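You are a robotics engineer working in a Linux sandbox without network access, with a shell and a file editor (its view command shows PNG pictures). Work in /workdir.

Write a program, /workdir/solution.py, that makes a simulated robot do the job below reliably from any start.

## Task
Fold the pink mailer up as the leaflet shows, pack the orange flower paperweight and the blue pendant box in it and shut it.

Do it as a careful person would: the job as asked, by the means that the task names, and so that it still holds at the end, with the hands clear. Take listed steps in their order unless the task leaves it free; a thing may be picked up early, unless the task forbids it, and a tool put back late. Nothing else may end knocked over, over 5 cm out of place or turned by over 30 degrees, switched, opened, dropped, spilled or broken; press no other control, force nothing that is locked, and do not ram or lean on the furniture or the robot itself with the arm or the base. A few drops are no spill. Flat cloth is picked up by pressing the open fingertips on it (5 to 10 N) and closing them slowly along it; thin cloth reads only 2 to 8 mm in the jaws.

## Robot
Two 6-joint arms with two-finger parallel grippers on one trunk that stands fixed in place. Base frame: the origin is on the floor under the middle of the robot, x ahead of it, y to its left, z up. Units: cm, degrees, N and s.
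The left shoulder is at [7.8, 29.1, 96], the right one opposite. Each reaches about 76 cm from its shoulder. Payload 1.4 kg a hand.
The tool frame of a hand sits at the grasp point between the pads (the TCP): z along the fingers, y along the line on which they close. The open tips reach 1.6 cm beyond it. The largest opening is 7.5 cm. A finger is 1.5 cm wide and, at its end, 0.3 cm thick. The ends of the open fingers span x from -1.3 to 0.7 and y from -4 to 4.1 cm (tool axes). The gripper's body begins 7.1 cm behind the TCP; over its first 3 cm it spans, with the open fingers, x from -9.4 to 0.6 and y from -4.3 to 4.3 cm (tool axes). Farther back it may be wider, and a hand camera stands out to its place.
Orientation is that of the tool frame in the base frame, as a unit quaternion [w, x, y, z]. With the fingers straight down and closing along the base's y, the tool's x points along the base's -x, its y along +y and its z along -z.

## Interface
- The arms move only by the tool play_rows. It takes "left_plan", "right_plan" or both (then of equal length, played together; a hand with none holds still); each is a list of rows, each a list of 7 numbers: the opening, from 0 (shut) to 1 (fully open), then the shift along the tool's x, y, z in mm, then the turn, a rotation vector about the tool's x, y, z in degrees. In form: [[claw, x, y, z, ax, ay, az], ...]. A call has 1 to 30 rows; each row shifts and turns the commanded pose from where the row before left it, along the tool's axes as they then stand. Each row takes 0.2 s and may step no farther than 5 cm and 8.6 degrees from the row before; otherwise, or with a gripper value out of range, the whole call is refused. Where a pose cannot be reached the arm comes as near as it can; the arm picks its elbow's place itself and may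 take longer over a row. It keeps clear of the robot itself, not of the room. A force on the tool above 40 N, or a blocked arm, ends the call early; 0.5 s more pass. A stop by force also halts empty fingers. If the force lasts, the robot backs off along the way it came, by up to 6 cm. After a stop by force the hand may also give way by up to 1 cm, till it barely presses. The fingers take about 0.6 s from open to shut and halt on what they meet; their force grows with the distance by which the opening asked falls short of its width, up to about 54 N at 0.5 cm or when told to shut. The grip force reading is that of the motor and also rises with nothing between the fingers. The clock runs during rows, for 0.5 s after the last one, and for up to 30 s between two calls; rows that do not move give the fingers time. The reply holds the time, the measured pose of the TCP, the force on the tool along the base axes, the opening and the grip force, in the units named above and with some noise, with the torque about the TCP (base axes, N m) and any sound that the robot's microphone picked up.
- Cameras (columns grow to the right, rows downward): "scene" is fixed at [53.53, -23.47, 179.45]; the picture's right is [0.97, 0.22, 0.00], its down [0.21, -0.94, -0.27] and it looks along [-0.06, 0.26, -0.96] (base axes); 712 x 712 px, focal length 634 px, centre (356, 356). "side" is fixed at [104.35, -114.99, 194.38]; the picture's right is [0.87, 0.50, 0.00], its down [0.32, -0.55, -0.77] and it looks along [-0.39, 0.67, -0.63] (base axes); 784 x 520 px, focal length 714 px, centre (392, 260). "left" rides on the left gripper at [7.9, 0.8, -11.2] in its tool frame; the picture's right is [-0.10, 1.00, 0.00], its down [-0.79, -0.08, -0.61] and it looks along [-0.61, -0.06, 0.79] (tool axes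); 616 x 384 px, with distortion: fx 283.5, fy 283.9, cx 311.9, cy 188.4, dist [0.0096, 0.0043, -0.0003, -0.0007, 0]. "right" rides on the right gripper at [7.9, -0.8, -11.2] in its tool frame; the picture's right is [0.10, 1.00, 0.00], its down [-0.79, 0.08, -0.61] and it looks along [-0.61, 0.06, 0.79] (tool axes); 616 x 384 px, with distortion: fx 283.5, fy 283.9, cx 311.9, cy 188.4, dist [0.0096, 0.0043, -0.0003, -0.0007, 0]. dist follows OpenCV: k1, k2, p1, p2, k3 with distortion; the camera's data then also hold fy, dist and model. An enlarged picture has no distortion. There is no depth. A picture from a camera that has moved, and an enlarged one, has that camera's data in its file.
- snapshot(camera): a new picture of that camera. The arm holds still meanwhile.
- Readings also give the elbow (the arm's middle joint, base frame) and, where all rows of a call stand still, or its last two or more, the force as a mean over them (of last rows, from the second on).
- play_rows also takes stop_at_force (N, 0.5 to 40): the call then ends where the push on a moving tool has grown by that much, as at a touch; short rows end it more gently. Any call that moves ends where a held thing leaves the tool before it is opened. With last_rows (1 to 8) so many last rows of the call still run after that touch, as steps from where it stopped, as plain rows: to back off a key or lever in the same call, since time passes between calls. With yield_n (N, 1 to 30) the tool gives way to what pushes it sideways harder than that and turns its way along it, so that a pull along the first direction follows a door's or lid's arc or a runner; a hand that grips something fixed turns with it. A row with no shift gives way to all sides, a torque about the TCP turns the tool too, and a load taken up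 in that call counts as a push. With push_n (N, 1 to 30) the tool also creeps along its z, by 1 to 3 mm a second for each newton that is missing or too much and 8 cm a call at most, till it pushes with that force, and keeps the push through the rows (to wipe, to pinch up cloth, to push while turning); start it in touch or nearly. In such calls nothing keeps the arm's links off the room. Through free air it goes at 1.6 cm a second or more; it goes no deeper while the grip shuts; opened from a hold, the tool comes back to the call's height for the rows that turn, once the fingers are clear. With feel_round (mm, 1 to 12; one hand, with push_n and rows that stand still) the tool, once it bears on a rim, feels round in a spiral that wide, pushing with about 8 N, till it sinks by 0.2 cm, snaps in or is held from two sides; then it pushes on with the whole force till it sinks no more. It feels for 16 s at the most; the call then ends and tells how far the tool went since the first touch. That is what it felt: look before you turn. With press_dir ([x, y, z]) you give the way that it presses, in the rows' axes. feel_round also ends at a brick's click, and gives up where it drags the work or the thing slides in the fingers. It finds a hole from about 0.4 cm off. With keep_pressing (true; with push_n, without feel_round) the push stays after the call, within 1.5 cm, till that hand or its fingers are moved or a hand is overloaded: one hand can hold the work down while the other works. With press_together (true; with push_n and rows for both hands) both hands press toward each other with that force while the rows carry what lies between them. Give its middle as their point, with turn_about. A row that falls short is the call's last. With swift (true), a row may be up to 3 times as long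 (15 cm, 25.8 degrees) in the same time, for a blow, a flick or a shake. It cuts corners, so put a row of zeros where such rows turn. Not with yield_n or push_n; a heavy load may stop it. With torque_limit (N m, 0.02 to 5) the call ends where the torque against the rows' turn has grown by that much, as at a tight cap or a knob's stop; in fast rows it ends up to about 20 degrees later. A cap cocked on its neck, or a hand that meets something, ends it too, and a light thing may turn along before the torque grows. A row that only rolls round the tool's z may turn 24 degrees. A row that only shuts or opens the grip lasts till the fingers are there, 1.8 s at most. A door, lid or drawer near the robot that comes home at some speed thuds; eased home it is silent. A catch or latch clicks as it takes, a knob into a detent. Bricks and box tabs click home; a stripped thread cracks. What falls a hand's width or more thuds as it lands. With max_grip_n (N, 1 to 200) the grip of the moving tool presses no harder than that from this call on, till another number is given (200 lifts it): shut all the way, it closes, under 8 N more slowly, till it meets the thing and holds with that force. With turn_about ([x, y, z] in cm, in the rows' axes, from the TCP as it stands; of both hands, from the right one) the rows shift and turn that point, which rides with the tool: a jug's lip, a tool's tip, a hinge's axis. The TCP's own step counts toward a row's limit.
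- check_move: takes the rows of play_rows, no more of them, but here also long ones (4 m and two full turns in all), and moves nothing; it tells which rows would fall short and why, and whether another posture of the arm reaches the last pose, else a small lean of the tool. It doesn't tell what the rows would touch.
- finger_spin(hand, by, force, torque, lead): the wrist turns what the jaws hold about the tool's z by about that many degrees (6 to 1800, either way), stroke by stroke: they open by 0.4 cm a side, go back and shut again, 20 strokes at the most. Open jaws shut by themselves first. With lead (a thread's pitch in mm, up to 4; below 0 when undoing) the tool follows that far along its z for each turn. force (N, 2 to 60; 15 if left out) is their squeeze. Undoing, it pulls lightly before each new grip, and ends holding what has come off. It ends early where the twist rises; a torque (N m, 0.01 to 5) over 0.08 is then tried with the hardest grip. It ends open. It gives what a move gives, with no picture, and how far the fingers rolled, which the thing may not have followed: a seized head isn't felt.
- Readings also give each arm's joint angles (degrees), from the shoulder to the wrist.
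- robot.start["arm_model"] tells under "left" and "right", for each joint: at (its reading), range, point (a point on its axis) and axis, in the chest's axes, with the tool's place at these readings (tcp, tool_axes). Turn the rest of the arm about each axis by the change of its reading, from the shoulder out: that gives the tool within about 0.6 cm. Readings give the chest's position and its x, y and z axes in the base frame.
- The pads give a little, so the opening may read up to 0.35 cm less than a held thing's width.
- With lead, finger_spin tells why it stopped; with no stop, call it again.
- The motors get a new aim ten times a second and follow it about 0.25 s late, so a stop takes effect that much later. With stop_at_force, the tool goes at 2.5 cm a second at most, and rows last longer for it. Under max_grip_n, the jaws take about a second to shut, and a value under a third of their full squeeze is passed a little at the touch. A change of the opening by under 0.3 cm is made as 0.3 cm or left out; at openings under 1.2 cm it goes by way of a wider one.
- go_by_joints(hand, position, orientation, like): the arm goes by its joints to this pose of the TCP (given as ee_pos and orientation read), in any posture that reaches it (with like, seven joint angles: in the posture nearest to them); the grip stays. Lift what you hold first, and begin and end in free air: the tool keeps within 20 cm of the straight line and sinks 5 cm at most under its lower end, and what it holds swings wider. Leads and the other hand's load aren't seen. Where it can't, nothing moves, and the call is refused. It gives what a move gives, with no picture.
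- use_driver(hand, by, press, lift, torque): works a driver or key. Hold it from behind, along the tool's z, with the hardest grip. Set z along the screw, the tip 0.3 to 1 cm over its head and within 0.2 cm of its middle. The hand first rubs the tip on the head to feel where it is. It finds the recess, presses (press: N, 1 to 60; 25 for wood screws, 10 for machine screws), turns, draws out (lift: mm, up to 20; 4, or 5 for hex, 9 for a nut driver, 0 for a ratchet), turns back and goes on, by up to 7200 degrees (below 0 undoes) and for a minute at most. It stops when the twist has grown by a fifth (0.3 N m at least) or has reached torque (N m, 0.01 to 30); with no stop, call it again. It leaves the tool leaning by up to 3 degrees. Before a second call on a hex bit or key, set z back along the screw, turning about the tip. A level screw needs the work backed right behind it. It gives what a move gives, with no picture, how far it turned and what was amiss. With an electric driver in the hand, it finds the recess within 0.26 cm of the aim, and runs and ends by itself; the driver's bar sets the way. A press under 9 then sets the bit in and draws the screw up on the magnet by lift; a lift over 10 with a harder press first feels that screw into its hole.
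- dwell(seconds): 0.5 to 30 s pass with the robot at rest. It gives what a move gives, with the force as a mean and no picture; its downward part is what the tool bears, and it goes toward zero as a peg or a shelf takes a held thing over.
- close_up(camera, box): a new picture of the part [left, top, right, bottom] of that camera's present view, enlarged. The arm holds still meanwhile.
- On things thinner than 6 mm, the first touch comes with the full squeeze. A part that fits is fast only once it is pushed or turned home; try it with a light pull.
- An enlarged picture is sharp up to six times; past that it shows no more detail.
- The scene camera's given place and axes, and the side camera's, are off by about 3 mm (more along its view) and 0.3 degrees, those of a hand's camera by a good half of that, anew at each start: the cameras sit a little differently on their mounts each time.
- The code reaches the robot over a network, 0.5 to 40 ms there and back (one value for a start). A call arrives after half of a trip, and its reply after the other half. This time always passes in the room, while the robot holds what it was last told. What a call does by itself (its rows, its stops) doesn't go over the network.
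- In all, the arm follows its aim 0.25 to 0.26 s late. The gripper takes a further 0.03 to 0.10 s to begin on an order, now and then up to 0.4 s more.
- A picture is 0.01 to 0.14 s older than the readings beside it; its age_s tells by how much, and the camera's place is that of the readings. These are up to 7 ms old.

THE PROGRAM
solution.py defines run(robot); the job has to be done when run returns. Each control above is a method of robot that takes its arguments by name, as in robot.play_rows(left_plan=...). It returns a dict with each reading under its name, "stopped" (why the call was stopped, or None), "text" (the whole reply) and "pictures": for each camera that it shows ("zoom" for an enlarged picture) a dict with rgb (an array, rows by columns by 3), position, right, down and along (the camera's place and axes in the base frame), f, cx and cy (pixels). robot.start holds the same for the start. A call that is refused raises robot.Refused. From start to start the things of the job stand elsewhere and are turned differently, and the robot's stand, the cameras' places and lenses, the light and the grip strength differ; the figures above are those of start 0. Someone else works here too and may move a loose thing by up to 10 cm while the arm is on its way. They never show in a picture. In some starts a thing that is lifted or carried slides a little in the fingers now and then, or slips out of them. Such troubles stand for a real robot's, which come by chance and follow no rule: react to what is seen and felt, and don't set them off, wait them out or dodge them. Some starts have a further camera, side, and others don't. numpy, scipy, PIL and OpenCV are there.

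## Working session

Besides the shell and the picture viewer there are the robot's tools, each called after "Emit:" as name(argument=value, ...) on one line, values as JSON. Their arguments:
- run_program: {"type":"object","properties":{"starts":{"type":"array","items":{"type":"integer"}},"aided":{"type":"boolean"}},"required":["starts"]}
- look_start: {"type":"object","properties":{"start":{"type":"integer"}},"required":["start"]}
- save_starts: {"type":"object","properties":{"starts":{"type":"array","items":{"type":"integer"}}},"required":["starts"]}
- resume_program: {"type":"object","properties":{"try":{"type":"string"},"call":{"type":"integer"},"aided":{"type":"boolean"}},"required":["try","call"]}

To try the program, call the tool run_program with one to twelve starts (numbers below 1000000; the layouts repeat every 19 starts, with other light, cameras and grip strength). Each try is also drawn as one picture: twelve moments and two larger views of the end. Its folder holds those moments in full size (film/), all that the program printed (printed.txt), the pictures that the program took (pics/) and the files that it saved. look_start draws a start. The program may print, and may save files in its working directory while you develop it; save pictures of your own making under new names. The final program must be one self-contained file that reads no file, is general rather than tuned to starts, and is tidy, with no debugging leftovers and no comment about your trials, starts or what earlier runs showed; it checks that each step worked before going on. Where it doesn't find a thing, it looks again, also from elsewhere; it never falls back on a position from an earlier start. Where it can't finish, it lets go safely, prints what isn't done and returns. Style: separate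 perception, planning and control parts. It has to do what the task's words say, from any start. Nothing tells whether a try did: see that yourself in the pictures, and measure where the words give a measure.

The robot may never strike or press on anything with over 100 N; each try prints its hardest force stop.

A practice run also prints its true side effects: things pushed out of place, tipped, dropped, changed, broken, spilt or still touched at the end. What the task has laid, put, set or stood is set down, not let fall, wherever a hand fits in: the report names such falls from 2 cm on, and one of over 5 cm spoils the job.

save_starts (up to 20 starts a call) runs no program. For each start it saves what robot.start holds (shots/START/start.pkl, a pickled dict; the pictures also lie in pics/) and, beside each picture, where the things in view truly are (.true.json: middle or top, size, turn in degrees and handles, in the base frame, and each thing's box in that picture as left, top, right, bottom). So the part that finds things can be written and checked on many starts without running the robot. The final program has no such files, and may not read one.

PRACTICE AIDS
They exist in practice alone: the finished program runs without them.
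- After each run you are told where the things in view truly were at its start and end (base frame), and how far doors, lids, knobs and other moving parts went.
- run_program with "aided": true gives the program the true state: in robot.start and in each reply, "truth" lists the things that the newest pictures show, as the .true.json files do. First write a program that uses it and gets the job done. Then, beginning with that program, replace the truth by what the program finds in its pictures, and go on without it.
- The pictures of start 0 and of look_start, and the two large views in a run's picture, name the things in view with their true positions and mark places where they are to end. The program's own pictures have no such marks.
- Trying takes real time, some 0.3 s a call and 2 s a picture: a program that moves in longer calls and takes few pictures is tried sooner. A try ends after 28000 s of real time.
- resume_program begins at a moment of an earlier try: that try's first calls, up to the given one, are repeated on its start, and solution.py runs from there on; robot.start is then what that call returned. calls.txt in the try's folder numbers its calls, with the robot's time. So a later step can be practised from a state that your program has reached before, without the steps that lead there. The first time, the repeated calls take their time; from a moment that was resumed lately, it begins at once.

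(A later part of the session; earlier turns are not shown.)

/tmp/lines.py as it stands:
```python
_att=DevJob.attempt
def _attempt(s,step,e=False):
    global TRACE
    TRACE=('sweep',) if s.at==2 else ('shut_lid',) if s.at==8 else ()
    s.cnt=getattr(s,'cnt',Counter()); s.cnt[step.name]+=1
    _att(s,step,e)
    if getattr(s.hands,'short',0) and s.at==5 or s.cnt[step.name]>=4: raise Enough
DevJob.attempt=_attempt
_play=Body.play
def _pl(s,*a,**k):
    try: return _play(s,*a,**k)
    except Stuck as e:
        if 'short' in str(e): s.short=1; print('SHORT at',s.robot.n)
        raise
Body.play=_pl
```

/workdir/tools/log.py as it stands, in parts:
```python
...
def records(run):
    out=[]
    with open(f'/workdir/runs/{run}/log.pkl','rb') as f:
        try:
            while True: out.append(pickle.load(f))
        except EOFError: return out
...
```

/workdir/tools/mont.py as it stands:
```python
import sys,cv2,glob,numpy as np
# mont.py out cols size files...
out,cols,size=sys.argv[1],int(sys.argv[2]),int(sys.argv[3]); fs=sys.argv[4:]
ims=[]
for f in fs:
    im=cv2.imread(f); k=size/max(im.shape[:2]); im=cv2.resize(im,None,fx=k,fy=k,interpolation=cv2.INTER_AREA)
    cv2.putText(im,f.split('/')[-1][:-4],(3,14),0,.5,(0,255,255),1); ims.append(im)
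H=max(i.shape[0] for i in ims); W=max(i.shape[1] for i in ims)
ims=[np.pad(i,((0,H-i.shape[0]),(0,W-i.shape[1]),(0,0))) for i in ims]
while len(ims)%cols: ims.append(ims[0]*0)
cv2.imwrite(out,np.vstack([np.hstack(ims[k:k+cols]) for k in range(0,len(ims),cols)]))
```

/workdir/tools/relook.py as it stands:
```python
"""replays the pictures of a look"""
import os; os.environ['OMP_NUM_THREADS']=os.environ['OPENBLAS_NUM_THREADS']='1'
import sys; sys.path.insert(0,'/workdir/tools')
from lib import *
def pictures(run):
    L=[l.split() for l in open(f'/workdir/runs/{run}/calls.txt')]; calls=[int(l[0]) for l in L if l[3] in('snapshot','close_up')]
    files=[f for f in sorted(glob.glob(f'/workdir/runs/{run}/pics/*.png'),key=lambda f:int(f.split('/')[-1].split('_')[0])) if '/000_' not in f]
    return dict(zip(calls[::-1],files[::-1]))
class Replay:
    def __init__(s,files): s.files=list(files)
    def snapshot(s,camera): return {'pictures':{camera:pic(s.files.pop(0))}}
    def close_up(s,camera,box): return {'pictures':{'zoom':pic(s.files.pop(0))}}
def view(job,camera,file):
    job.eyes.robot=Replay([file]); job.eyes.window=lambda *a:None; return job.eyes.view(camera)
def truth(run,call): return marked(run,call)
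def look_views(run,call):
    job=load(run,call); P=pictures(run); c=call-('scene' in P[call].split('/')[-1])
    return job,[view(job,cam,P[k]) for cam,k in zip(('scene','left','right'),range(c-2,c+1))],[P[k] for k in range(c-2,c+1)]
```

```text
   plan_move (array([ 41.18,  22.69, -87.47]), 'right', np.float64(5.5), [array([-3.  , -5.08,  3.3 ])]) cpu 0.6
   in_place [0.01 0.01 0.07] 0.92 127
LOOK [ 41.09  22.49 -87.89] FW=91 BW=92 L=-1 RFE=92 RBE=91 ROW=91 RWT=89 RIW=99 RLW=92 LFE=88 LBE=84 LOW=90 LWT=75 LIW=114 LLW=92 cpu 1.0
TRUE [ 40.7  22.3 -88. ] FW=90 BW=90 TF=-1 RFE=89 RBE=89 ROW=90 RWT=81 RIW=98 RLW=91 LFE=89 LBE=89 LOW=90 LWT=87 LIW=92 LLW=91 | err [0.39 0.19 0.11] RWT=7 LBE=-5 LWT=-12 LIW=22
MARK 763  stage 8 t 0 real 2547
  plan right 16
   in_place [ 0.01  0.02 -0.08] 0.91 100
LOOK [ 41.6   22.56 -87.8 ] FW=91 BW=91 TF=49 RFE=92 RBE=91 ROW=91 RWT=89 RIW=99 RLW=92 LFE=88 LBE=84 LOW=90 LWT=75 LIW=114 LLW=92 cpu 1.6
TRUE [ 41.2  22.3 -88. ] FW=90 BW=91 L=1 TF=48 RFE=89 RBE=89 ROW=90 RWT=81 RIW=98 RLW=91 LFE=89 LBE=89 LOW=90 LWT=87 LIW=92 LLW=91 | err [0.4  0.26 0.2 ] RWT=7 LBE=-5 LWT=-12 LIW=22
MARK 786  stage 8 t 0 real 2674
STEP fold in the tuck flap call 786
  plan left 2
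   in_place [0.01 0.01 0.01] 0.91 199
LOOK [ 41.45  22.39 -87.59] FW=91 BW=91 TF=83 RFE=92 RBE=91 ROW=91 RWT=89 RIW=99 RLW=92 LFE=88 LBE=84 LOW=90 LWT=75 LIW=115 LLW=92 cpu 1.5
TRUE [ 41.1  22.1 -88. ] FW=90 BW=91 TF=82 RFE=89 RBE=89 ROW=90 RWT=81 RIW=98 RLW=91 LFE=89 LBE=89 LOW=90 LWT=87 LIW=92 LLW=91 | err [0.35 0.29 0.41] RWT=8 LBE=-5 LWT=-12 LIW=22
MARK 802  stage 8 t 0 real 2723
STEP tip the lid call 802
  plan left 7
   in_place [0.01 0.01 0.07] 0.95 155
TEXT 814 ['stopped in row 1 (left hand): the held thing left the tool; the commanded pose is now the measured one']
LOOK [ 41.55  21.88 -87.35] FW=92 BW=91 L=33 TF=85 RFE=92 RBE=91 ROW=91 RWT=89 RIW=99 RLW=91 LFE=88 LBE=84 LOW=90 LWT=75 LIW=115 LLW=93 cpu 5.7
TRUE [ 41.2  21.6 -88. ] FW=91 BW=91 L=33 TF=82 RFE=89 RBE=89 ROW=90 RWT=82 RIW=98 RLW=91 LFE=89 LBE=89 LOW=90 LWT=87 LIW=92 LLW=91 | err [0.35 0.28 0.65] RWT=8 LBE=-5 LWT=-12 LIW=22
MARK 821  stage 8 t 0 real 2794
STEP shut the lid call 821
  plan left 0
   in_place [-0.01  0.02  0.03] 0.89 63
LOOK [ 42.05  22.01 -86.6 ] FW=90 BW=92 L=90 TF=116 RFE=92 RBE=91 ROW=91 RWT=89 RIW=99 RLW=72 LFE=88 LBE=84 LOW=90 LWT=75 LIW=115 LLW=88 cpu 6.3
TRUE [ 41.7  21.7 -87. ] FW=89 BW=91 L=91 TF=88 RFE=89 RBE=89 ROW=90 RWT=82 RIW=98 RLW=91 LFE=89 LBE=89 LOW=90 LWT=87 LIW=92 LLW=91 | err [0.35 0.31 0.4 ] TF=27 RWT=8 RLW=-19 LBE=-5 LWT=-12 LIW=22 LLW=-3
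MARK 867  stage 8 t 0 real 2884

start 77: the program ran to its end; ended at 1654 s after 951 calls; force stops 0; side effects: none; picture: runs/103_start77/film.png
truly, at the start (base frame, cm): pink mailer middle [38.4, 5.9, 74.1], turned -64.0 degrees; orange flower paperweight middle [62.3, -12.0, 76.2], turned -70.0 degrees; pink mailer inside top [38.8, 6.1, 74.3], turned -64.0 degrees; blue pendant box middle [72.1, -8.4, 76.1], turned -65.0 degrees; pink mailer right front ear middle [36.2, -7.1, 74.1], turned to -0.0 degrees (shut 90.0, open 0.0); pink mailer left outer wall middle [33.4, 16.3, 74.1], turned to -0.0 degrees (shut 90.0, open 0.0); pink mailer left front ear middle [26.8, 12.2, 74.1], turned to -0.0 degrees (shut 90.0, open 0.0); pink mailer left wall top middle [32.1, 18.9, 74.1], turned to -0.0 degrees (shut 90.0, open 0.0); pink mailer right inner wall middle [46.0, -9.7, 74.1], turned to -0.0 degrees (shut 90.0, open 0.0); pink mailer left inner wall middle [30.8, 21.6, 74.1], turned to -0.0 degrees (shut 90.0, open 0.0); pink mailer right wall top middle [44.8, -7.1, 74.1], turned to -0.0 degrees (shut 90.0, open 0.0); pink mailer right outer wall middle [43.5, -4.4, 74.1], turned to -0.0 degrees (shut 90.0, open 0.0); pink mailer left back ear middle [40.6, 18.9, 74.1], turned to 0.0 degrees (shut 90.0, open 0.0); pink mailer front wall middle [31.4, 2.5, 74.1], turned to 0.0 degrees (shut 90.0, open 0.0); pink mailer back wall middle [45.5, 9.3, 74.1], turned to -0.0 degrees (shut 90.0, open 0.0); pink mailer left lid wing middle [48.2, 21.4, 74.1], turned to 0.0 degrees (shut 90.0, open 0.0)
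truly, at the end (base frame, cm): pink mailer middle [44.8, 10.9, 74.1], turned -80.0 degrees; orange flower paperweight middle [46.5, 7.2, 75.4], turned -68.0 degrees; pink mailer inside top [45.2, 10.9, 74.3], turned -80.0 degrees; blue pendant box middle [43.6, 13.9, 75.3], turned -81.0 degrees; pink mailer left wall top middle [43.3, 19.2, 79.5], turned to 82.5 degrees (shut 90.0, open 0.0); pink mailer left front ear middle [40.4, 18.7, 76.7], turned to 89.4 degrees (shut 90.0, open 0.0); pink mailer left outer wall middle [43.2, 19.6, 76.8], turned to 89.5 degrees (shut 90.0, open 0.0); pink mailer left lid wing middle [43.5, 18.4, 77.4], turned to 91.7 degrees (shut 90.0, open 0.0); pink mailer left inner wall middle [43.4, 18.9, 77.0], turned to 96.6 degrees (shut 90.0, open 0.0); pink mailer left back ear middle [46.1, 19.7, 76.6], turned to 89.5 degrees (shut 90.0, open 0.0); pink mailer lid middle [44.8, 10.9, 79.3], turned to 90.1 degrees (shut 90.0, open 0.0); pink mailer tuck flap middle [40.0, 10.0, 76.9], turned to 89.5 degrees (shut 90.0, open 0.0); pink mailer front wall middle [39.7, 9.9, 76.8], turned to 89.3 degrees (shut 90.0, open 0.0); pink mailer back wall middle [49.8, 11.8, 76.8], turned to 91.1 degrees (shut 90.0, open 0.0); mailer leaflet middle [63.1, 40.2, 87.3], turned -39.0 degrees; pink mailer right wall top middle [46.3, 2.5, 79.5], turned to 81.6 degrees (shut 90.0, open 0.0)
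truly, parts that move: pink mailer right front ear turns from 90 (shut) to 0 (open) degrees: -0 at the start, -32.6 to 152 on the way, 89.4 at the end; pink mailer left outer wall turns from 90 (shut) to 0 (open) degrees: -0 at the start, -0.2 to 90.6 on the way, 89.5 at the end; pink mailer left front ear turns from 90 (shut) to 0 (open) degrees: -0 at the start, -32.6 to 157.4 on the way, 89.4 at the end; pink mailer left wall top turns from 90 (shut) to 0 (open) degrees: -0 at the start, -0.1 to 97.7 on the way, 82.5 at the end; pink mailer right inner wall turns from 90 (shut) to 0 (open) degrees: -0 at the start, -0.2 to 106.8 on the way, 97.6 at the end; pink mailer left inner wall turns from 90 (shut) to 0 (open) degrees: -0 at the start, -0 to 108.2 on the way, 96.6 at the end; pink mailer right wall top turns from 90 (shut) to 0 (open) degrees: -0 at the start, -0 to 96.1 on the way, 81.6 at the end; pink mailer right outer wall turns from 90 (shut) to 0 (open) degrees: -0 at the start, -0.1 to 90.6 on the way, 89.5 at the end
IW=98 RLW=63 LFE=89 LBE=89 LOW=90 LWT=82 LIW=97 LLW=92 | err [-0.73  0.29  0.03] RWT=7 LWT=8
MARK 821  stage 7 t 0 real 2615
STEP fold in the right lid wing call 821
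  plan right 19
   in_place [-0.    0.04  0.07] 0.94 139
LOOK [ 43.91  12.15 -80.19] FW=92 BW=91 L=-1 RFE=88 RBE=90 ROW=89 RWT=89 RIW=99 RLW=92 LFE=88 LBE=88 LOW=89 LWT=90 LIW=100 LLW=92 cpu 3.3
TRUE [ 44.7  11.9 -80. ] FW=91 BW=90 RFE=89 RBE=89 ROW=90 RWT=82 RIW=98 RLW=92 LFE=89 LBE=89 LOW=90 LWT=82 LIW=97 LLW=92 | err [-0.79  0.25 -0.19] RWT=7 LWT=8
MARK 846  stage 7 t 0 real 2732
STAGE tuck the lid in
STEP bend the tuck flap call 846
  plan right 19
   in_place [ 0.01  0.02 -0.1 ] 0.93 142
LOOK [ 44.02  12.44 -81.17] FW=92 BW=90 L=-2 TF=46 RFE=88 RBE=90 ROW=90 RWT=89 RIW=99 RLW=92 LFE=88 LBE=88 LOW=89 LWT=90 LIW=100 LLW=92 cpu 3.3
TRUE [ 44.8  12.2 -81. ] FW=91 BW=90 L=-1 TF=45 RFE=89 RBE=89 ROW=90 RWT=82 RIW=98 RLW=92 LFE=89 LBE=89 LOW=90 LWT=82 LIW=97 LLW=92 | err [-0.78  0.24 -0.17] RWT=7 LWT=7 LIW=4
MARK 870  stage 8 t 0 real 2841
STEP fold in the tuck flap call 870
  plan left 4
   in_place [ 0.01  0.01 -0.08] 0.95 233
LOOK [ 44.2   12.25 -80.49] FW=92 BW=91 TF=83 RFE=85 RBE=90 ROW=90 RWT=89 RIW=99 RLW=92 LFE=88 LBE=88 LOW=89 LWT=90 LIW=101 LLW=92 cpu 3.2
TRUE [ 45.  12. -81.] FW=91 BW=90 TF=81 RFE=89 RBE=89 ROW=90 RWT=82 RIW=98 RLW=92 LFE=89 LBE=89 LOW=90 LWT=82 LIW=97 LLW=92 | err [-0.8   0.25  0.51] RFE=-4 RWT=8 LWT=7 LIW=4
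MARK 886  stage 8 t 0 real 2895
STEP tip the lid call 886
  plan left 8
   in_place [ 0.01  0.02 -0.03] 0.94 152
TEXT 891 ['stopped in row 22 (left hand): the held thing left the tool; the commanded pose is now the measured one']
LOOK [ 43.92  11.07 -81.16] FW=91 BW=91 L=31 TF=84 RFE=88 RBE=90 ROW=90 RWT=89 RIW=99 RLW=92 LFE=88 LBE=88 LOW=90 LWT=90 LIW=101 LLW=93 cpu 11.5
TRUE [ 44.7  10.8 -81. ] FW=91 BW=91 L=31 TF=82 RFE=89 RBE=89 ROW=90 RWT=82 RIW=98 RLW=92 LFE=89 LBE=89 LOW=90 LWT=82 LIW=97 LLW=92 | err [-0.78  0.27 -0.16] RWT=8 LWT=7 LIW=4
MARK 905  stage 8 t 0 real 2973
STEP shut the lid call 905
  plan left 0
   in_place [-0.01  0.02  0.09] 0.91 74
LOOK [ 44.03  11.16 -79.71] FW=90 BW=91 L=91 TF=84 RFE=88 RBE=90 ROW=90 RWT=90 RIW=99 RLW=72 LFE=88 LBE=88 LOW=90 LWT=90 LIW=101 LLW=63 cpu 6.5
TRUE [ 44.8  10.9 -80. ] FW=89 BW=91 L=90 TF=90 RFE=89 RBE=89 ROW=90 RWT=82 RIW=98 RLW=92 LFE=89 LBE=90 LOW=90 LWT=82 LIW=97 LLW=92 | err [-0.77  0.26  0.29] TF=-5 RWT=8 RLW=-20 LWT=7 LIW=4 LLW=-29
MARK 951  stage 8 t 0 real 3064

start 79: the program ran to its end; ended at 1230 s after 716 calls; force stops 0; side effects: none; picture: runs/103_start79/film.png
truly, at the start (base frame, cm): pink mailer middle [41.2, 17.9, 74.1], turned -63.0 degrees; orange flower paperweight middle [43.4, -19.4, 76.2], turned -81.0 degrees; pink mailer inside top [41.6, 18.1, 74.3], turned -63.0 degrees; blue pendant box middle [53.8, -17.8, 76.1], turned -76.0 degrees; pink mailer front wall middle [34.3, 14.3, 74.1], turned to 0.0 degrees (shut 90.0, open 0.0); pink mailer left front ear middle [29.5, 23.9, 74.1], turned to -0.0 degrees (shut 90.0, open 0.0); pink mailer right front ear middle [39.3, 4.8, 74.1], turned to -0.0 degrees (shut 90.0, open 0.0); purple gift board middle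 [49.3, -18.5, 74.5], turned -81.0 degrees; pink mailer left outer wall middle [35.9, 28.1, 74.1], turned to -0.0 degrees (shut 90.0, open 0.0); pink mailer right outer wall middle [46.5, 7.7, 74.1], turned to -0.0 degrees (shut 90.0, open 0.0); pink mailer left wall top middle [34.6, 30.8, 74.1], turned to -0.0 degrees (shut 90.0, open 0.0); pink mailer right wall top middle [47.8, 5.0, 74.1], turned to -0.0 degrees (shut 90.0, open 0.0); pink mailer back wall middle [48.2, 21.5, 74.1], turned to -0.0 degrees (shut 90.0, open 0.0); pink mailer left inner wall middle [33.2, 33.3, 74.1], turned to -0.0 degrees (shut 90.0, open 0.0); pink mailer right inner wall middle [49.2, 2.4, 74.1], turned to -0.0 degrees (shut 90.0, open 0.0); pink mailer left back ear middle [43.1, 30.9, 74.1], turned to 0.0 degrees (shut 90.0, open 0.0)
truly, at the end (base frame, cm): pink mailer middle [44.6, 12.4, 74.1], turned -79.0 degrees; orange flower paperweight middle [43.4, -19.4, 76.2], turned -81.0 degrees; pink mailer inside top [45.0, 12.5, 74.3], turned -79.0 degrees; blue pendant box middle [53.8, -17.8, 76.1], turned -76.0 degrees; pink mailer left inner wall middle [41.4, 29.3, 75.2], turned to 20.9 degrees (shut 90.0, open 0.0); pink mailer left front ear middle [40.2, 20.2, 76.6], turned to 90.1 degrees (shut 90.0, open 0.0); pink mailer left wall top middle [41.9, 26.6, 74.2], turned to -0.0 degrees (shut 90.0, open 0.0); pink mailer left outer wall middle [42.4, 23.7, 74.2], turned to 0.8 degrees (shut 90.0, open 0.0); pink mailer left back ear middle [47.9, 21.7, 77.5], turned to 89.6 degrees (shut 90.0, open 0.0); pink mailer left lid wing middle [54.4, 24.0, 82.1], turned to 0.1 degrees (shut 90.0, open 0.0); pink mailer front wall middle [39.6, 11.4, 76.8], turned to 91.2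 degrees (shut 90.0, open 0.0); purple gift board middle [49.3, -18.5, 74.5], turned -81.0 degrees; pink mailer lid middle [56.2, 14.6, 82.0], turned to -1.1 degrees (shut 90.0, open 0.0); pink mailer tuck flap middle [60.8, 15.5, 87.6], turned to -0.0 degrees (shut 90.0, open 0.0); pink mailer back wall middle [51.3, 13.7, 76.2], turned to 50.6 degrees (shut 90.0, open 0.0); pink mailer right inner wall middle [46.4, 3.0, 79.8], turned to 69.8 degrees (shut 90.0, open 0.0)
truly, parts that move: pink mailer front wall turns from 90 (shut) to 0 (open) degrees: 0 at the start, 0 to 158.6 on the way, 91.2 at the end; pink mailer left front ear turns from 90 (shut) to 0 (open) degrees: -0 at the start, -71.2 to 151.3 on the way, 90.1 at the end; pink mailer right front ear turns from 90 (shut) to 0 (open) degrees: -0 at the start, -71.2 to 158.6 on the way, 89.6 at the end; pink mailer left outer wall turns from 90 (shut) to 0 (open) degrees: -0 at the start, -0.1 to 7 on the way, 0.8 at the end; pink mailer right outer wall turns from 90 (shut) to 0 (open) degrees: -0 at the start, -0.1 to 90.5 on the way, 61.9 at the end; pink mailer left wall top turns from 90 (shut) to 0 (open) degrees: -0 at the start, -0.1 to 1.2 on the way, -0 at the end; pink mailer right wall top turns from 90 (shut) to 0 (open) degrees: -0 at the start, -13 to 73.3 on the way, 41.1 at the end; pink mailer back wall turns from 90 (shut) to 0 (open) degrees: -0 at the start, -0.1 to 92.8 on the way, 50.6 at the end
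RBE=89 RIW=20 LFE=90 LBE=91 LIW=21 | err [ 0.02 -0.05  0.07] RIW=4 LFE=4
MARK 386  stage 4 t 0 real 1203
STAGE roll in the sides
STEP roll in the right side call 386
  plan right 29
   in_place [0.01 0.03 0.06] 0.93 208
LOOK [ 41.91  14.18 -83.28] FW=91 BW=50 L=-2 TF=2 RFE=94 RBE=90 ROW=23 RWT=-2 RIW=16 RLW=-1 LFE=93 LBE=92 LOW=2 LWT=-2 LIW=23 LLW=1 cpu 6.6
TRUE [ 41.9  14.2 -83. ] FW=90 BW=48 RFE=92 RBE=89 ROW=32 RIW=-8 RLW=-1 LFE=90 LBE=91 LIW=21 | err [ 0.01 -0.02 -0.28] ROW=-9 RIW=23
MARK 479  stage 5 t 0 real 1595
STEP roll in the right side call 479
   find_place [ 43  14 -82] cpu 0.8
  move to [ 43  14 -82]
  plan right 38
   in_place [0.02 0.02 0.04] 0.94 209
LOOK [ 41.45  14.7  -80.81] FW=91 BW=52 L=-3 TF=1 RFE=104 RBE=88 ROW=52 RWT=48 RIW=107 RLW=-2 LFE=90 LBE=90 LOW=2 LWT=-2 LIW=23 LLW=1 cpu 12.0
TRUE [ 41.4  14.7 -81. ] FW=91 BW=51 L=-1 RFE=90 RBE=87 ROW=66 RWT=41 RIW=70 RLW=-1 LFE=88 LBE=88 LIW=21 | err [0.05 0.   0.19] RFE=14 ROW=-14 RWT=7 RIW=37
MARK 569  stage 5 t 0 real 1963
STEP roll in the right side call 569
   find_place [ 45  11 -82] cpu 0.7
  move to [ 45  11 -82]
   plan_move (array([ 45.,  11., -82.]), 'left', np.float64(0.1), [array([-3. , -5.1,  3.3])]) cpu 0.9
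   in_place [-0.   -0.03  0.04] 0.93 208
LOOK [ 45.13  11.24 -82.02] FW=90 BW=51 L=-4 TF=1 RFE=75 RBE=89 ROW=51 RWT=48 RIW=106 RLW=-2 LFE=91 LBE=90 LOW=1 LWT=-2 LIW=23 cpu 3.7
TRUE [ 45.1  11.3 -82. ] FW=90 BW=49 L=-1 RFE=90 RBE=87 ROW=52 RWT=40 RIW=70 RLW=-1 LFE=88 LBE=88 LIW=21 | err [ 0.03 -0.06 -0.02] RFE=-14 RWT=8 RIW=37
MARK 582  stage 5 t 0 real 1992
  plan right 24
   in_place [ 0.    0.04 -0.03] 0.79 183
TEXT 608 ['stopped in row 2 (right hand): the held thing left the tool; the commanded pose is now the measured one']
LOOK [ 44.8   11.81 -80.61] FW=92 BW=53 L=-3 TF=1 RFE=78 RBE=87 ROW=52 RWT=51 RIW=103 RLW=-2 LFE=93 LBE=90 LOW=2 LWT=-2 LIW=23 cpu 13.0
TRUE [ 44.8  11.8 -81. ] FW=92 BW=51 L=-1 RFE=90 RBE=86 ROW=65 RWT=41 RIW=70 RLW=-1 LFE=89 LBE=89 LIW=21 | err [0.   0.01 0.39] RFE=-12 ROW=-13 RWT=10 RIW=33 LFE=3
MARK 651  stage 5 t 0 real 2278
STEP roll in the right side call 651
  plan right 26
LOOK [ 44.59  12.37 -79.39] FW=92 BW=52 L=-3 TF=1 RFE=96 RBE=88 ROW=51 RWT=56 RIW=127 RLW=-2 LFE=93 LBE=91 LOW=2 LWT=-2 LIW=23 cpu 12.1
TRUE [ 44.6  12.4 -79. ] FW=91 BW=51 L=-1 RFE=90 RBE=87 ROW=62 RWT=41 RIW=70 RLW=-1 LFE=90 LBE=90 LIW=21 | err [-0.01 -0.03 -0.39] RFE=6 ROW=-11 RWT=15 RIW=57 LFE=3
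MARK 716  stage 5 t 0 real 2562

start 60: the program ran to its end; ended at 1548 s after 891 calls; force stops 0; side effects: none; picture: runs/103_start60/film.png
truly, at the start (base frame, cm): pink mailer middle [41.2, 17.9, 74.1], turned -63.0 degrees; orange flower paperweight middle [43.4, -19.4, 76.2], turned -81.0 degrees; pink mailer inside top [41.6, 18.1, 74.3], turned -63.0 degrees; blue pendant box middle [53.8, -17.8, 76.1], turned -76.0 degrees; pink mailer front wall middle [34.3, 14.3, 74.1], turned to 0.0 degrees (shut 90.0, open 0.0); pink mailer left front ear middle [29.5, 23.9, 74.1], turned to -0.0 degrees (shut 90.0, open 0.0); pink mailer right front ear middle [39.3, 4.9, 74.1], turned to -0.0 degrees (shut 90.0, open 0.0); pink mailer left outer wall middle [35.9, 28.1, 74.1], turned to -0.0 degrees (shut 90.0, open 0.0); pink mailer right outer wall middle [46.5, 7.7, 74.1], turned to -0.0 degrees (shut 90.0, open 0.0); pink mailer left wall top middle [34.6, 30.8, 74.1], turned to -0.0 degrees (shut 90.0, open 0.0); pink mailer back wall middle [48.1, 21.5, 74.1], turned to -0.0 degrees (shut 90.0, open 0.0); pink mailer right wall top middle [47.8, 5.0, 74.1], turned to -0.0 degrees (shut 90.0, open 0.0); pink mailer left inner wall middle [33.2, 33.4, 74.1], turned to -0.0 degrees (shut 90.0, open 0.0); pink mailer left back ear middle [43.1, 30.9, 74.1], turned to 0.0 degrees (shut 90.0, open 0.0); pink mailer right inner wall middle [49.2, 2.4, 74.1], turned to -0.0 degrees (shut 90.0, open 0.0); pink mailer right back ear middle [52.9, 11.9, 74.1], turned to 0.0 degrees (shut 90.0, open 0.0)
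truly, at the end (base frame, cm): pink mailer middle [44.0, 11.8, 74.1], turned -78.0 degrees; pink mailer inside top [44.4, 11.9, 74.3], turned -78.0 degrees; pink mailer left wall top middle [42.2, 20.1, 79.5], turned to 82.4 degrees (shut 90.0, open 0.0); pink mailer left front ear middle [39.3, 19.4, 76.7], turned to 89.4 degrees (shut 90.0, open 0.0); pink mailer left outer wall middle [42.1, 20.4, 76.8], turned to 89.5 degrees (shut 90.0, open 0.0); pink mailer left lid wing middle [42.4, 19.3, 77.3], turned to 90.9 degrees (shut 90.0, open 0.0); pink mailer left inner wall middle [42.3, 19.7, 77.0], turned to 96.7 degrees (shut 90.0, open 0.0); pink mailer left back ear middle [45.0, 20.7, 76.6], turned to 89.5 degrees (shut 90.0, open 0.0); pink mailer lid middle [44.1, 11.8, 79.3], turned to 91.0 degrees (shut 90.0, open 0.0); pink mailer front wall middle [39.0, 10.6, 76.8], turned to 89.3 degrees (shut 90.0, open 0.0); pink mailer tuck flap middle [39.3, 10.7, 76.8], turned to 88.5 degrees (shut 90.0, open 0.0); purple gift board middle [49.3, -18.5, 74.5], turned -81.0 degrees; pink mailer back wall middle [49.0, 12.9, 76.8], turned to 91.2 degrees (shut 90.0, open 0.0); pink mailer right wall top middle [45.9, 3.4, 79.5], turned to 82.8 degrees (shut 90.0, open 0.0); pink mailer right lid wing middle [45.7, 4.2, 77.3], turned to 89.7 degrees (shut 90.0, open 0.0); pink mailer right front ear middle [43.0, 2.8, 76.7], turned to 89.4 degrees (shut 90.0, open 0.0)
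truly, parts that move: pink mailer front wall turns from 90 (shut) to 0 (open) degrees: 0 at the start, 0 to 157.7 on the way, 89.3 at the end; pink mailer left front ear turns from 90 (shut) to 0 (open) degrees: -0 at the start, -68.3 to 161 on the way, 89.4 at the end; pink mailer right front ear turns from 90 (shut) to 0 (open) degrees: -0 at the start, -68.3 to 169.2 on the way, 89.4 at the end; pink mailer left outer wall turns from 90 (shut) to 0 (open) degrees: -0 at the start, -0.1 to 90.6 on the way, 89.5 at the end; pink mailer right outer wall turns from 90 (shut) to 0 (open) degrees: -0 at the start, -0.1 to 90.9 on the way, 89.5 at the end; pink mailer left wall top turns from 90 (shut) to 0 (open) degrees: -0 at the start, -0.2 to 94.7 on the way, 82.4 at the end; pink mailer back wall turns from 90 (shut) to 0 (open) degrees: -0 at the start, -0.1 to 91.5 on the way, 91.2 at the end; pink mailer right wall top turns from 90 (shut) to 0 (open) degrees: -0 at the start, -0.1 to 97.8 on the way, 82.8 at the end
8.2 , -85.86]), 'right', np.float64(82.5), [array([-3.  , -5.05,  3.3 ])]) cpu 2.9
   in_place [0.   0.   0.19] 0.84 97
LOOK [ 45.01  18.93 -85.02] FW=91 BW=91 TF=47 RFE=88 RBE=89 ROW=90 RWT=90 RIW=98 RLW=90 LFE=92 LBE=88 LOW=90 LWT=83 LIW=108 LLW=91 cpu 2.4
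TRUE [ 44.9  19.  -85. ] FW=90 BW=91 L=1 TF=47 RFE=90 RBE=89 ROW=90 RWT=83 RIW=96 RLW=90 LFE=89 LBE=89 LOW=90 LWT=82 LIW=97 LLW=91 | err [ 0.11 -0.07 -0.02] RWT=7 LIW=11
MARK 793  stage 8 t 0 real 2541
   plan_move (array([ 44.,  12., -80.]), 'left', np.float64(12.2), [array([ 3.  , -5.08,  3.3 ])]) cpu 0.6
   in_place [-0.03 -0.01 -0.28] 0.82 63
LOOK [ 43.81  12.11 -79.54] FW=91 BW=91 TF=47 RFE=88 RBE=89 ROW=90 RWT=90 RIW=98 RLW=91 LFE=92 LBE=88 LOW=90 LWT=83 LIW=108 LLW=91 cpu 2.3
TRUE [ 43.7  12.2 -80. ] FW=90 BW=90 TF=47 RFE=90 RBE=89 ROW=90 RWT=83 RIW=96 RLW=90 LFE=89 LBE=89 LOW=90 LWT=82 LIW=97 LLW=91 | err [ 0.11 -0.09  0.46] RWT=7 LIW=11
MARK 804  stage 8 t 0 real 2570
  plan left 1
   in_place [ 0.01  0.02 -0.06] 0.88 70
LOOK [ 43.82  12.01 -78.96] FW=91 BW=91 TF=84 RFE=83 RBE=89 ROW=90 RWT=90 RIW=98 RLW=91 LFE=92 LBE=88 LOW=90 LWT=84 LIW=108 LLW=91 cpu 3.5
TRUE [ 43.7  12.1 -79. ] FW=90 BW=91 TF=82 RFE=90 RBE=89 ROW=90 RWT=83 RIW=96 RLW=90 LFE=89 LBE=89 LOW=90 LWT=82 LIW=97 LLW=91 | err [ 0.12 -0.09  0.04] RFE=-6 RWT=7 LIW=12
MARK 820  stage 8 t 0 real 2623
STEP tip the lid call 820
  plan left 9
   in_place [-0.01  0.02 -0.02] 0.86 58
TEXT 826 ['stopped in row 1 (left hand): the held thing left the tool; the commanded pose is now the measured one']
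TEXT 831 ['stopped in row 5 (left hand): the held thing left the tool; the commanded pose is now the measured one']
LOOK [ 43.42  11.32 -79.29] FW=91 BW=91 L=30 TF=82 RFE=83 RBE=89 ROW=90 RWT=90 RIW=98 RLW=92 LFE=92 LBE=88 LOW=90 LWT=83 LIW=108 LLW=92 cpu 5.7
TRUE [ 43.3  11.4 -79. ] FW=91 BW=91 L=31 TF=82 RFE=90 RBE=89 ROW=90 RWT=83 RIW=96 RLW=90 LFE=90 LBE=89 LOW=90 LWT=82 LIW=97 LLW=91 | err [ 0.12 -0.08 -0.29] RFE=-7 RWT=7 LIW=11
MARK 841  stage 8 t 0 real 2701
STEP shut the lid call 841
  plan left 0
   in_place [ 0.05 -0.    0.  ] 0.79 26
LOOK [ 44.2   11.58 -77.5 ] FW=90 BW=91 L=91 TF=120 RFE=83 RBE=89 ROW=91 RWT=90 RIW=98 RLW=88 LFE=92 LBE=88 LOW=89 LWT=84 LIW=109 LLW=70 cpu 7.0
TRUE [ 44.   11.8 -78. ] FW=89 BW=91 L=91 TF=88 RFE=89 RBE=89 ROW=90 RWT=83 RIW=96 RLW=90 LFE=89 LBE=90 LOW=90 LWT=82 LIW=97 LLW=91 | err [ 0.2  -0.22  0.5 ] TF=31 RFE=-6 RWT=7 LIW=12 LLW=-21
MARK 891  stage 8 t 0 real 2802
```

```bash
cd /workdir; for s in 76 81 83 84 77 79 60; do echo "$s: $(grep -a '^STEP' runs/103_start$s/printed.txt | sed 's/ call.*//;s/STEP //' | uniq -c | awk '$1>1' | tr -s ' ' | tr '\n' ';') $(grep -a '^Trying' runs/103_start$s/printed.txt | tr '\n' ';')"; done; cat tools/log.py; python3 tools/log.py 103_start81 455 474 | cut -c1-250
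```

```text
76:  2 fold up the front wall; 
81:  2 raise the edge of the front wall; Trying to raise the edge of the front wall: an arm was stopped by what it met;Trying to roll in the right side: an arm fell short;
83:  
84:  2 raise the edge of the front wall; 2 fold up the back wall; 
77:  3 fold up the front wall; 2 fold up the back wall; 2 fold in the left front ear; 
79:  2 raise the edge of the front wall; 4 roll in the right side; 
60:  2 raise the edge of the front wall; Trying to pack: the orange flower paperweight slipped out;Trying to pack: the orange flower paperweight isn't where it was;Trying to pack: the orange flower paperweight isn't where it was;
"""log.py RUN a b [hand]: the calls a..b of a run"""
import sys,pickle,numpy as np
def records(run):
    out=[]
    with open(f'/workdir/runs/{run}/log.pkl','rb') as f:
        try:
            while True: out.append(pickle.load(f))
        except EOFError: return out
F=lambda v,d=1:','.join(f'{x:.{d}f}' for x in v)
def show(run,a,b,hands=None):
    S=lambda k:''.join(w[0].upper() for w in k.split())
    for r in records(run):
        if not a<=r['n']<=b: continue
        p=r['place']; c,s=np.cos(np.radians(p[2])),np.sin(np.radians(p[2])); A=np.array([[c,-s,0],[s,c,0],[0,0,1]]); o=np.r_[p[:2],74]
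        line=f"{r['n']} {'>'.join(r['chain'][-2:])}"
        if 'travel' not in r['chain']:
            for h,x in r['arms'].items():
                if (h+'_plan' in r['kw'] and not hands) or (hands and h[0] in hands):
                    line+=f" |{h[0].upper()} {F((x['tip']-o)@A)} lag {F((x['aim']-x['tip'])@A)} ld {F(x['load'][:3]@A,0)} f {F(-x['force']@A,0)} g {x['gap']:.2f}/{x['grip']:.0f}"
        if r['true']: line+=' || '+F(np.r_[(np.r_[r['true'][0][:2],74]-o)@A,0][:2])+f",{r['true'][0][2]-p[2]:.0f} t{r['true'][2] or 0:.0f} "+' '.join(f'{S(k)}={v:.0f}' for k,v in r['true'][1].items() if abs(v-last.get(k,0))>1.5 and not last.update({k:v}))
        print(line,*[t[:90] for t in r['text'] if not t.startswith('head pan')])
last={}
if __name__=='__main__': show(sys.argv[1],int(sys.argv[2]),int(sys.argv[3]),*sys.argv[4:])
455 steer>work |L -9.2,1.9,2.3 lag 0.7,0.9,0.5 ld 0,-0,-13 f 1,1,-11 g 0.23/28 |R 6.7,-1.0,3.1 lag -0.3,-0.3,-0.1 ld -0,0,-2 f -7,7,-3 g 3.64/2
456 steer>work |L -9.2,2.0,2.3 lag 0.7,0.8,0.5 ld 1,0,-13 f -0,3,-12 g 0.23/28 |R 6.9,-0.7,3.0 lag -0.2,-0.5,-0.5 ld -1,-0,-2 f -6,4,-3 g 2.70/2
457 steer>work |L -9.2,2.0,2.3 lag 0.7,0.7,0.5 ld 1,0,-13 f 1,3,-10 g 0.23/27 |R 6.3,-1.1,2.7 lag 0.5,-0.1,-0.1 ld -1,-0,-2 f -6,5,-3 g 2.68/1
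458 steer>work |L -9.2,2.0,2.3 lag 0.7,0.8,0.5 ld 1,0,-13 f 1,3,-10 g 0.23/28 |R 6.5,-1.2,2.6 lag 0.6,-0.0,-0.3 ld -1,-0,-2 f -1,-1,-6 g 2.12/13
459 steer>work |L -9.3,2.0,2.3 lag 0.8,0.8,0.5 ld 0,0,-13 f 1,2,-11 g 0.23/28 |R 6.5,-1.2,2.6 lag 0.6,-0.0,-0.3 ld -0,-0,-2 f 1,-1,-7 g 2.12/13
460 steer>work |L -9.3,1.9,2.2 lag 0.8,0.9,0.6 ld -0,0,-13 f 1,2,-11 g 0.23/28 |R 6.6,-1.1,2.6 lag 0.5,-0.1,-0.3 ld 0,-0,-3 f -1,1,-6 g 2.12/13
461 steer>work |L -9.4,1.9,2.2 lag 0.9,0.9,0.6 ld -1,0,-13 f 0,2,-13 g 0.23/28 |R 6.7,-1.1,2.6 lag 0.4,-0.2,-0.3 ld 1,-0,-3 f 2,-2,-7 g 2.12/13
462 roll_in>work |L -9.2,1.9,2.2 lag 0.7,0.8,0.6 ld 2,-0,-13 f 5,4,-14 g 0.23/28 |R 6.3,-1.4,2.5 lag 0.9,0.1,-0.1 ld -2,0,0 f -10,7,-2 g 2.90/10
463 roll_in>work |L -9.2,1.9,2.2 lag 0.7,0.8,0.6 ld 2,-0,-13 f 5,3,-13 g 0.23/28 |R 6.3,-1.4,2.5 lag 0.9,0.1,-0.1 ld -2,0,0 f -10,7,-2 g 2.90/10
464 roll_in>work |L -9.2,1.9,2.3 lag 0.7,0.8,0.6 ld 2,-0,-13 f 4,2,-11 g 0.23/28 |R 6.8,-1.1,2.6 lag 0.8,-0.1,0.0 ld -2,0,3 f 4,-6,5 g 1.58/8
465 roll_in>work |L -9.2,1.9,2.3 lag 0.7,0.8,0.6 ld 2,-0,-13 f 2,1,-9 g 0.23/28 |R 7.2,-0.9,2.5 lag -0.0,-0.3,-0.1 ld -2,0,-2 f -9,6,-4 g 1.57/8
466 roll_in>work |L -9.0,1.9,2.2 lag 0.5,0.9,0.6 ld 2,-0,-13 f 3,1,-10 g 0.23/28 |R 7.3,-0.7,2.5 lag 0.3,-0.6,0.2 ld -2,0,3 f 7,-9,8 g 0.94/25
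467 roll_in>work |L -9.1,1.9,2.2 lag 0.6,0.8,0.6 ld 2,-0,-13 f 1,2,-11 g 0.23/28 |R 7.4,-0.6,2.9 lag -0.3,-0.6,-0.5 ld -2,0,-2 f -9,5,-3 g 1.24/16
468 roll_in>work |L -9.1,1.9,2.2 lag 0.6,0.7,0.5 ld 2,-0,-13 f 2,-0,-13 g 0.23/28 |R 7.4,-1.4,2.2 lag -0.2,0.2,0.2 ld -2,0,0 f -7,7,-2 g 1.87/1 left hand out of reach, approached as far as the arm can: row 1 (row 1: the arm would meet right hand out 
469 release>let_go |R 6.5,-4.6,5.0 lag 0.2,0.2,0.5 ld 0,0,0 f 5,-6,2 g 1.85/0
470 release>let_go |L -9.8,0.8,1.4 lag 0.8,1.2,0.8 ld 0,0,0 f 1,-1,-3 g 3.04/0
471 release>let_go |L -9.2,-1.2,5.2 lag 0.1,0.2,0.5 ld 0,0,0 f -2,-5,3 g 3.04/0
472 rest>travel
473 rest>send_afresh
474 rest>travel
```

```bash
cd /workdir && python3 tools/log.py 103_start79 386 440 r | cut -c1-170 | awk '!/travel|send_afresh/' ; ./py <<'E'
from log import *
for r in records('103_start81'):
    if 440<r['n']<475 and any('heard' in t for t in r['text']): print(r['n'],r['text'])
E
grep -a -B1 -A1 "MARK 386" runs/103_start79/printed.txt | cut -c1-200; sed -n '/def in_place/,/def calibrate/p' src/b_eyes.py
```

```text
389 enter>trim |R 43.8,-17.6,28.1 lag 0.3,0.3,-0.1 ld 0,0,0 f 0,-3,-3 g 7.50/0
390 take_hold>enter |R 43.8,-17.6,28.1 lag 0.2,0.3,-0.0 ld 0,0,0 f 0,-3,-2 g 7.50/0
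391 pinch>set_jaws |R 43.8,-17.7,28.1 lag 0.3,0.3,-0.0 ld 0,0,0 f 1,-4,-2 g 7.50/0
392 fold_side>take_hold |R 43.8,-17.7,28.1 lag 0.2,0.3,0.0 ld 0,0,0 f 0,-3,-3 g 7.50/0
395 crease_top>trim |R 21.3,-1.1,2.4 lag 0.0,0.2,0.3 ld 0,0,0 f 0,8,-2 g 0.00/39
396 fold_side>crease_top |R 19.9,-1.2,0.5 lag -1.3,0.2,0.2 ld 0,0,0 f -6,2,-2 g 0.00/39
397 steer>work |R 17.7,-1.3,2.8 lag -1.1,0.3,0.8 ld 0,0,0 f -3,-8,2 g 0.00/40
398 steer>work |R 16.8,-1.2,3.1 lag -0.3,0.3,0.5 ld -2,0,0 f -3,-2,2 g 0.00/38
399 steer>work |R 16.6,-1.2,3.2 lag -0.1,0.2,0.4 ld -2,1,1 f -2,-3,4 g 0.00/39
400 steer>work |R 16.5,-1.0,3.4 lag 0.1,0.1,0.2 ld -2,1,1 f -2,2,4 g 0.00/40
402 steer>work |R 15.6,-1.4,4.5 lag -1.0,0.5,1.5 ld 0,0,0 f -0,-7,4 g 0.00/40
403 steer>work |R 15.1,-1.3,5.2 lag -0.5,0.3,0.8 ld -1,0,1 f -3,-2,4 g 0.00/39
404 steer>work |R 12.3,-0.7,7.5 lag -0.4,-0.3,0.2 ld -2,1,2 f -5,-4,0 g 0.00/40
405 steer>work |R 12.3,-0.6,7.6 lag -0.3,-0.3,0.1 ld -3,1,2 f -6,-4,1 g 0.00/40
406 steer>work |R 9.9,-1.1,7.2 lag -1.0,0.2,1.3 ld -3,0,2 f -9,-1,0 g 0.00/39
407 steer>work |R 9.7,-0.9,7.3 lag -0.8,0.0,1.1 ld -4,1,3 f -7,-0,0 g 0.00/39
408 steer>work |R 8.6,-0.8,8.0 lag -1.8,-0.2,-0.2 ld -4,1,3 f -16,7,-4 g 0.00/39
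409 steer>work |R 8.6,-0.9,7.7 lag -1.7,-0.0,0.1 ld -5,1,1 f -15,8,-4 g 0.00/39
410 steer>work |R 7.7,-2.0,6.3 lag -1.0,1.1,0.9 ld -5,1,0 f -13,8,-3 g 0.00/39
411 steer>work |R 7.6,-2.1,6.3 lag -0.9,1.2,0.9 ld -5,1,1 f -13,10,-4 g 0.00/39
412 steer>work |R 7.7,-1.9,6.1 lag -0.6,0.9,0.5 ld -5,2,1 f -9,9,-4 g 0.00/40
413 steer>work |R 7.7,-1.8,6.1 lag -0.7,0.9,0.5 ld -4,2,1 f -10,10,-4 g 0.00/39
414 steer>work |R 7.7,-1.7,6.1 lag -0.7,0.8,0.5 ld -4,2,1 f -9,8,-4 g 0.00/39
415 steer>work |R 7.8,-1.7,6.1 lag -0.7,0.8,0.5 ld -4,2,1 f -10,9,-3 g 0.00/40
416 crease_top>work |R 7.7,-2.4,1.4 lag -0.9,1.5,4.5 ld -3,0,-26 f -6,7,-19 g 0.00/40
417 crease_top>wait |R 7.7,-2.4,1.3 lag -0.9,1.5,4.6 ld -3,0,-26 f -5,5,-18 g 0.00/40
418 crease_top>work |R 10.7,-1.4,8.8 lag -0.1,0.0,0.8 ld 0,0,0 f 2,-5,5 g 0.00/39
421 roll_in>trim |R 11.3,-0.6,7.3 lag -0.0,0.6,0.4 ld 0,0,0 f -2,7,-1 g 7.50/0
422 roll_in>trim |R 11.4,-0.4,7.3 lag -0.1,0.4,0.4 ld 0,0,0 f -2,7,-1 g 7.50/0
423 steer>work |R 10.0,-0.1,4.4 lag -1.0,0.1,0.4 ld 0,0,0 f -5,7,-4 g 7.50/0
424 steer>work |R 9.2,0.1,4.7 lag -0.3,-0.1,0.1 ld -2,0,-1 f -5,5,-3 g 7.50/0
425 steer>work |R 5.8,-0.5,7.0 lag 1.6,0.5,-0.8 ld -4,0,0 f -1,0,3 g 7.50/0
426 steer>work |R 6.2,-0.2,6.9 lag 1.2,0.2,-0.7 ld -2,1,0 f -0,2,4 g 7.50/0
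427 steer>work |R 5.8,-0.1,6.8 lag 0.5,0.1,-0.2 ld -2,1,-1 f -0,-1,-2 g 7.50/0
428 steer>work |R 5.8,-0.1,6.9 lag 0.5,0.1,-0.2 ld -1,0,-0 f -0,0,-2 g 7.50/0
429 steer>work |R 6.4,0.1,6.3 lag 0.4,-0.1,-0.3 ld -0,0,-0 f -2,6,-2 g 5.80/0
430 steer>work |R 6.6,0.1,6.0 lag 0.2,-0.1,-0.0 ld 0,0,-0 f -0,4,-2 g 5.80/0
431 steer>work |R 7.3,-0.1,4.5 lag -0.5,0.1,0.5 ld 1,-0,-1 f -3,6,-2 g 5.20/0
432 steer>work |R 7.4,-0.1,4.4 lag -0.6,0.1,0.5 ld 1,-0,-1 f -5,7,-2 g 5.20/0
433 steer>work |R 7.9,0.6,3.9 lag -1.0,-0.6,-0.2 ld 0,-0,-1 f -8,7,-3 g 4.48/0
434 steer>work |R 8.0,0.7,3.9 lag -1.2,-0.7,-0.2 ld -1,-0,-2 f -10,7,-5 g 4.44/0
435 steer>work |R 8.2,1.8,4.0 lag -1.0,-1.8,-1.0 ld -3,-0,-2 f -13,6,-6 g 3.58/0
436 steer>work |R 8.3,1.6,3.9 lag -1.1,-1.6,-0.9 ld -4,-2,-3 f -12,2,-6 g 3.58/0
437 steer>work |R 5.3,-2.3,1.3 lag 2.3,2.3,1.3 ld -4,-2,-4 f -7,6,-2 g 2.88/0
438 steer>work |R 6.8,-1.5,1.3 lag 0.8,1.5,1.3 ld -2,-1,-2 f -1,3,2 g 2.88/0
439 steer>work |R 7.0,-1.0,1.8 lag 0.9,1.0,0.4 ld -1,0,-0 f -5,9,0 g 2.06/0
440 steer>work |R 7.2,-0.9,1.9 lag 0.8,0.9,0.4 ld 0,1,-0 f -5,9,0 g 2.06/0
TRUE [ 42.5  13.9 -83. ] FW=86 BW=37 RFE=94 RBE=89 RIW=20 LFE=90 LBE=91 LIW=21 | err [ 0.02 -0.05  0.07] RIW=4 LFE=4
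MARK 386  stage 4 t 0 real 1203
STAGE roll in the sides
    def in_place(self, mailer):
        """Whether the mailer still lies where it is taken to be."""
        view = self.view_of(mailer)
        seen = fit_place(view, mailer)
        share, count = agreement(view, seen)
        return count < 40 or share > 0.4 and np.linalg.norm(seen.origin - mailer.origin) < 0.45 and abs(seen.yaw - mailer.yaw) < 2

    def slip(self, mailer):
        """How far the middle of the mailer has slid, as far as that is clearly seen."""
        view = self.view_of(mailer)
        seen = fit_place(view, mailer)
        share, count = agreement(view, seen)
        return (seen.origin - mailer.origin) * (share > 0.45 and count > 60 and np.linalg.norm(seen.origin - mailer.origin) < 2.5)

    def mounting_error(self, hand, views):
        """How far a hand's camera sits from its given place, by where it sees the open fingers, and how unsure that is."""
        (place, axes), lens = self.mounts[hand], self.lenses[hand]
        ends = (FINGER_ENDS - place) @ axes
        pixels = lambda shift: lens.centre + lens.f * (ends - shift)[:, :2] / (ends - shift)[:, 2:]
        seen = np.array([[find_finger_end(view, near) for near in pixels(0)] for view in views]).reshape(-1, 2, 2)
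        if np.isfinite(seen).sum(0).min() < 2:
            return np.zeros(3), 0.2
        return least_squares(lambda shift: (pixels(shift) - np.nanmedian(seen, 0)).ravel(), np.zeros(3)).x, 0.04

    def calibrate(self, mailer, shots):
```

```bash
cd /workdir && ./py <<'E'
from relook import *
P=pictures('103_start79'); fs=[P[k] for k in sorted(P) if 392<k<480]; print([(k) for k in sorted(P) if 392<k<480])
os.system('python3 tools/mont.py pics/m.png 3 500 '+' '.join(fs[:6]))
E
```

```text
[393, 401, 419, 474, 475, 476, 477, 478, 479]
```

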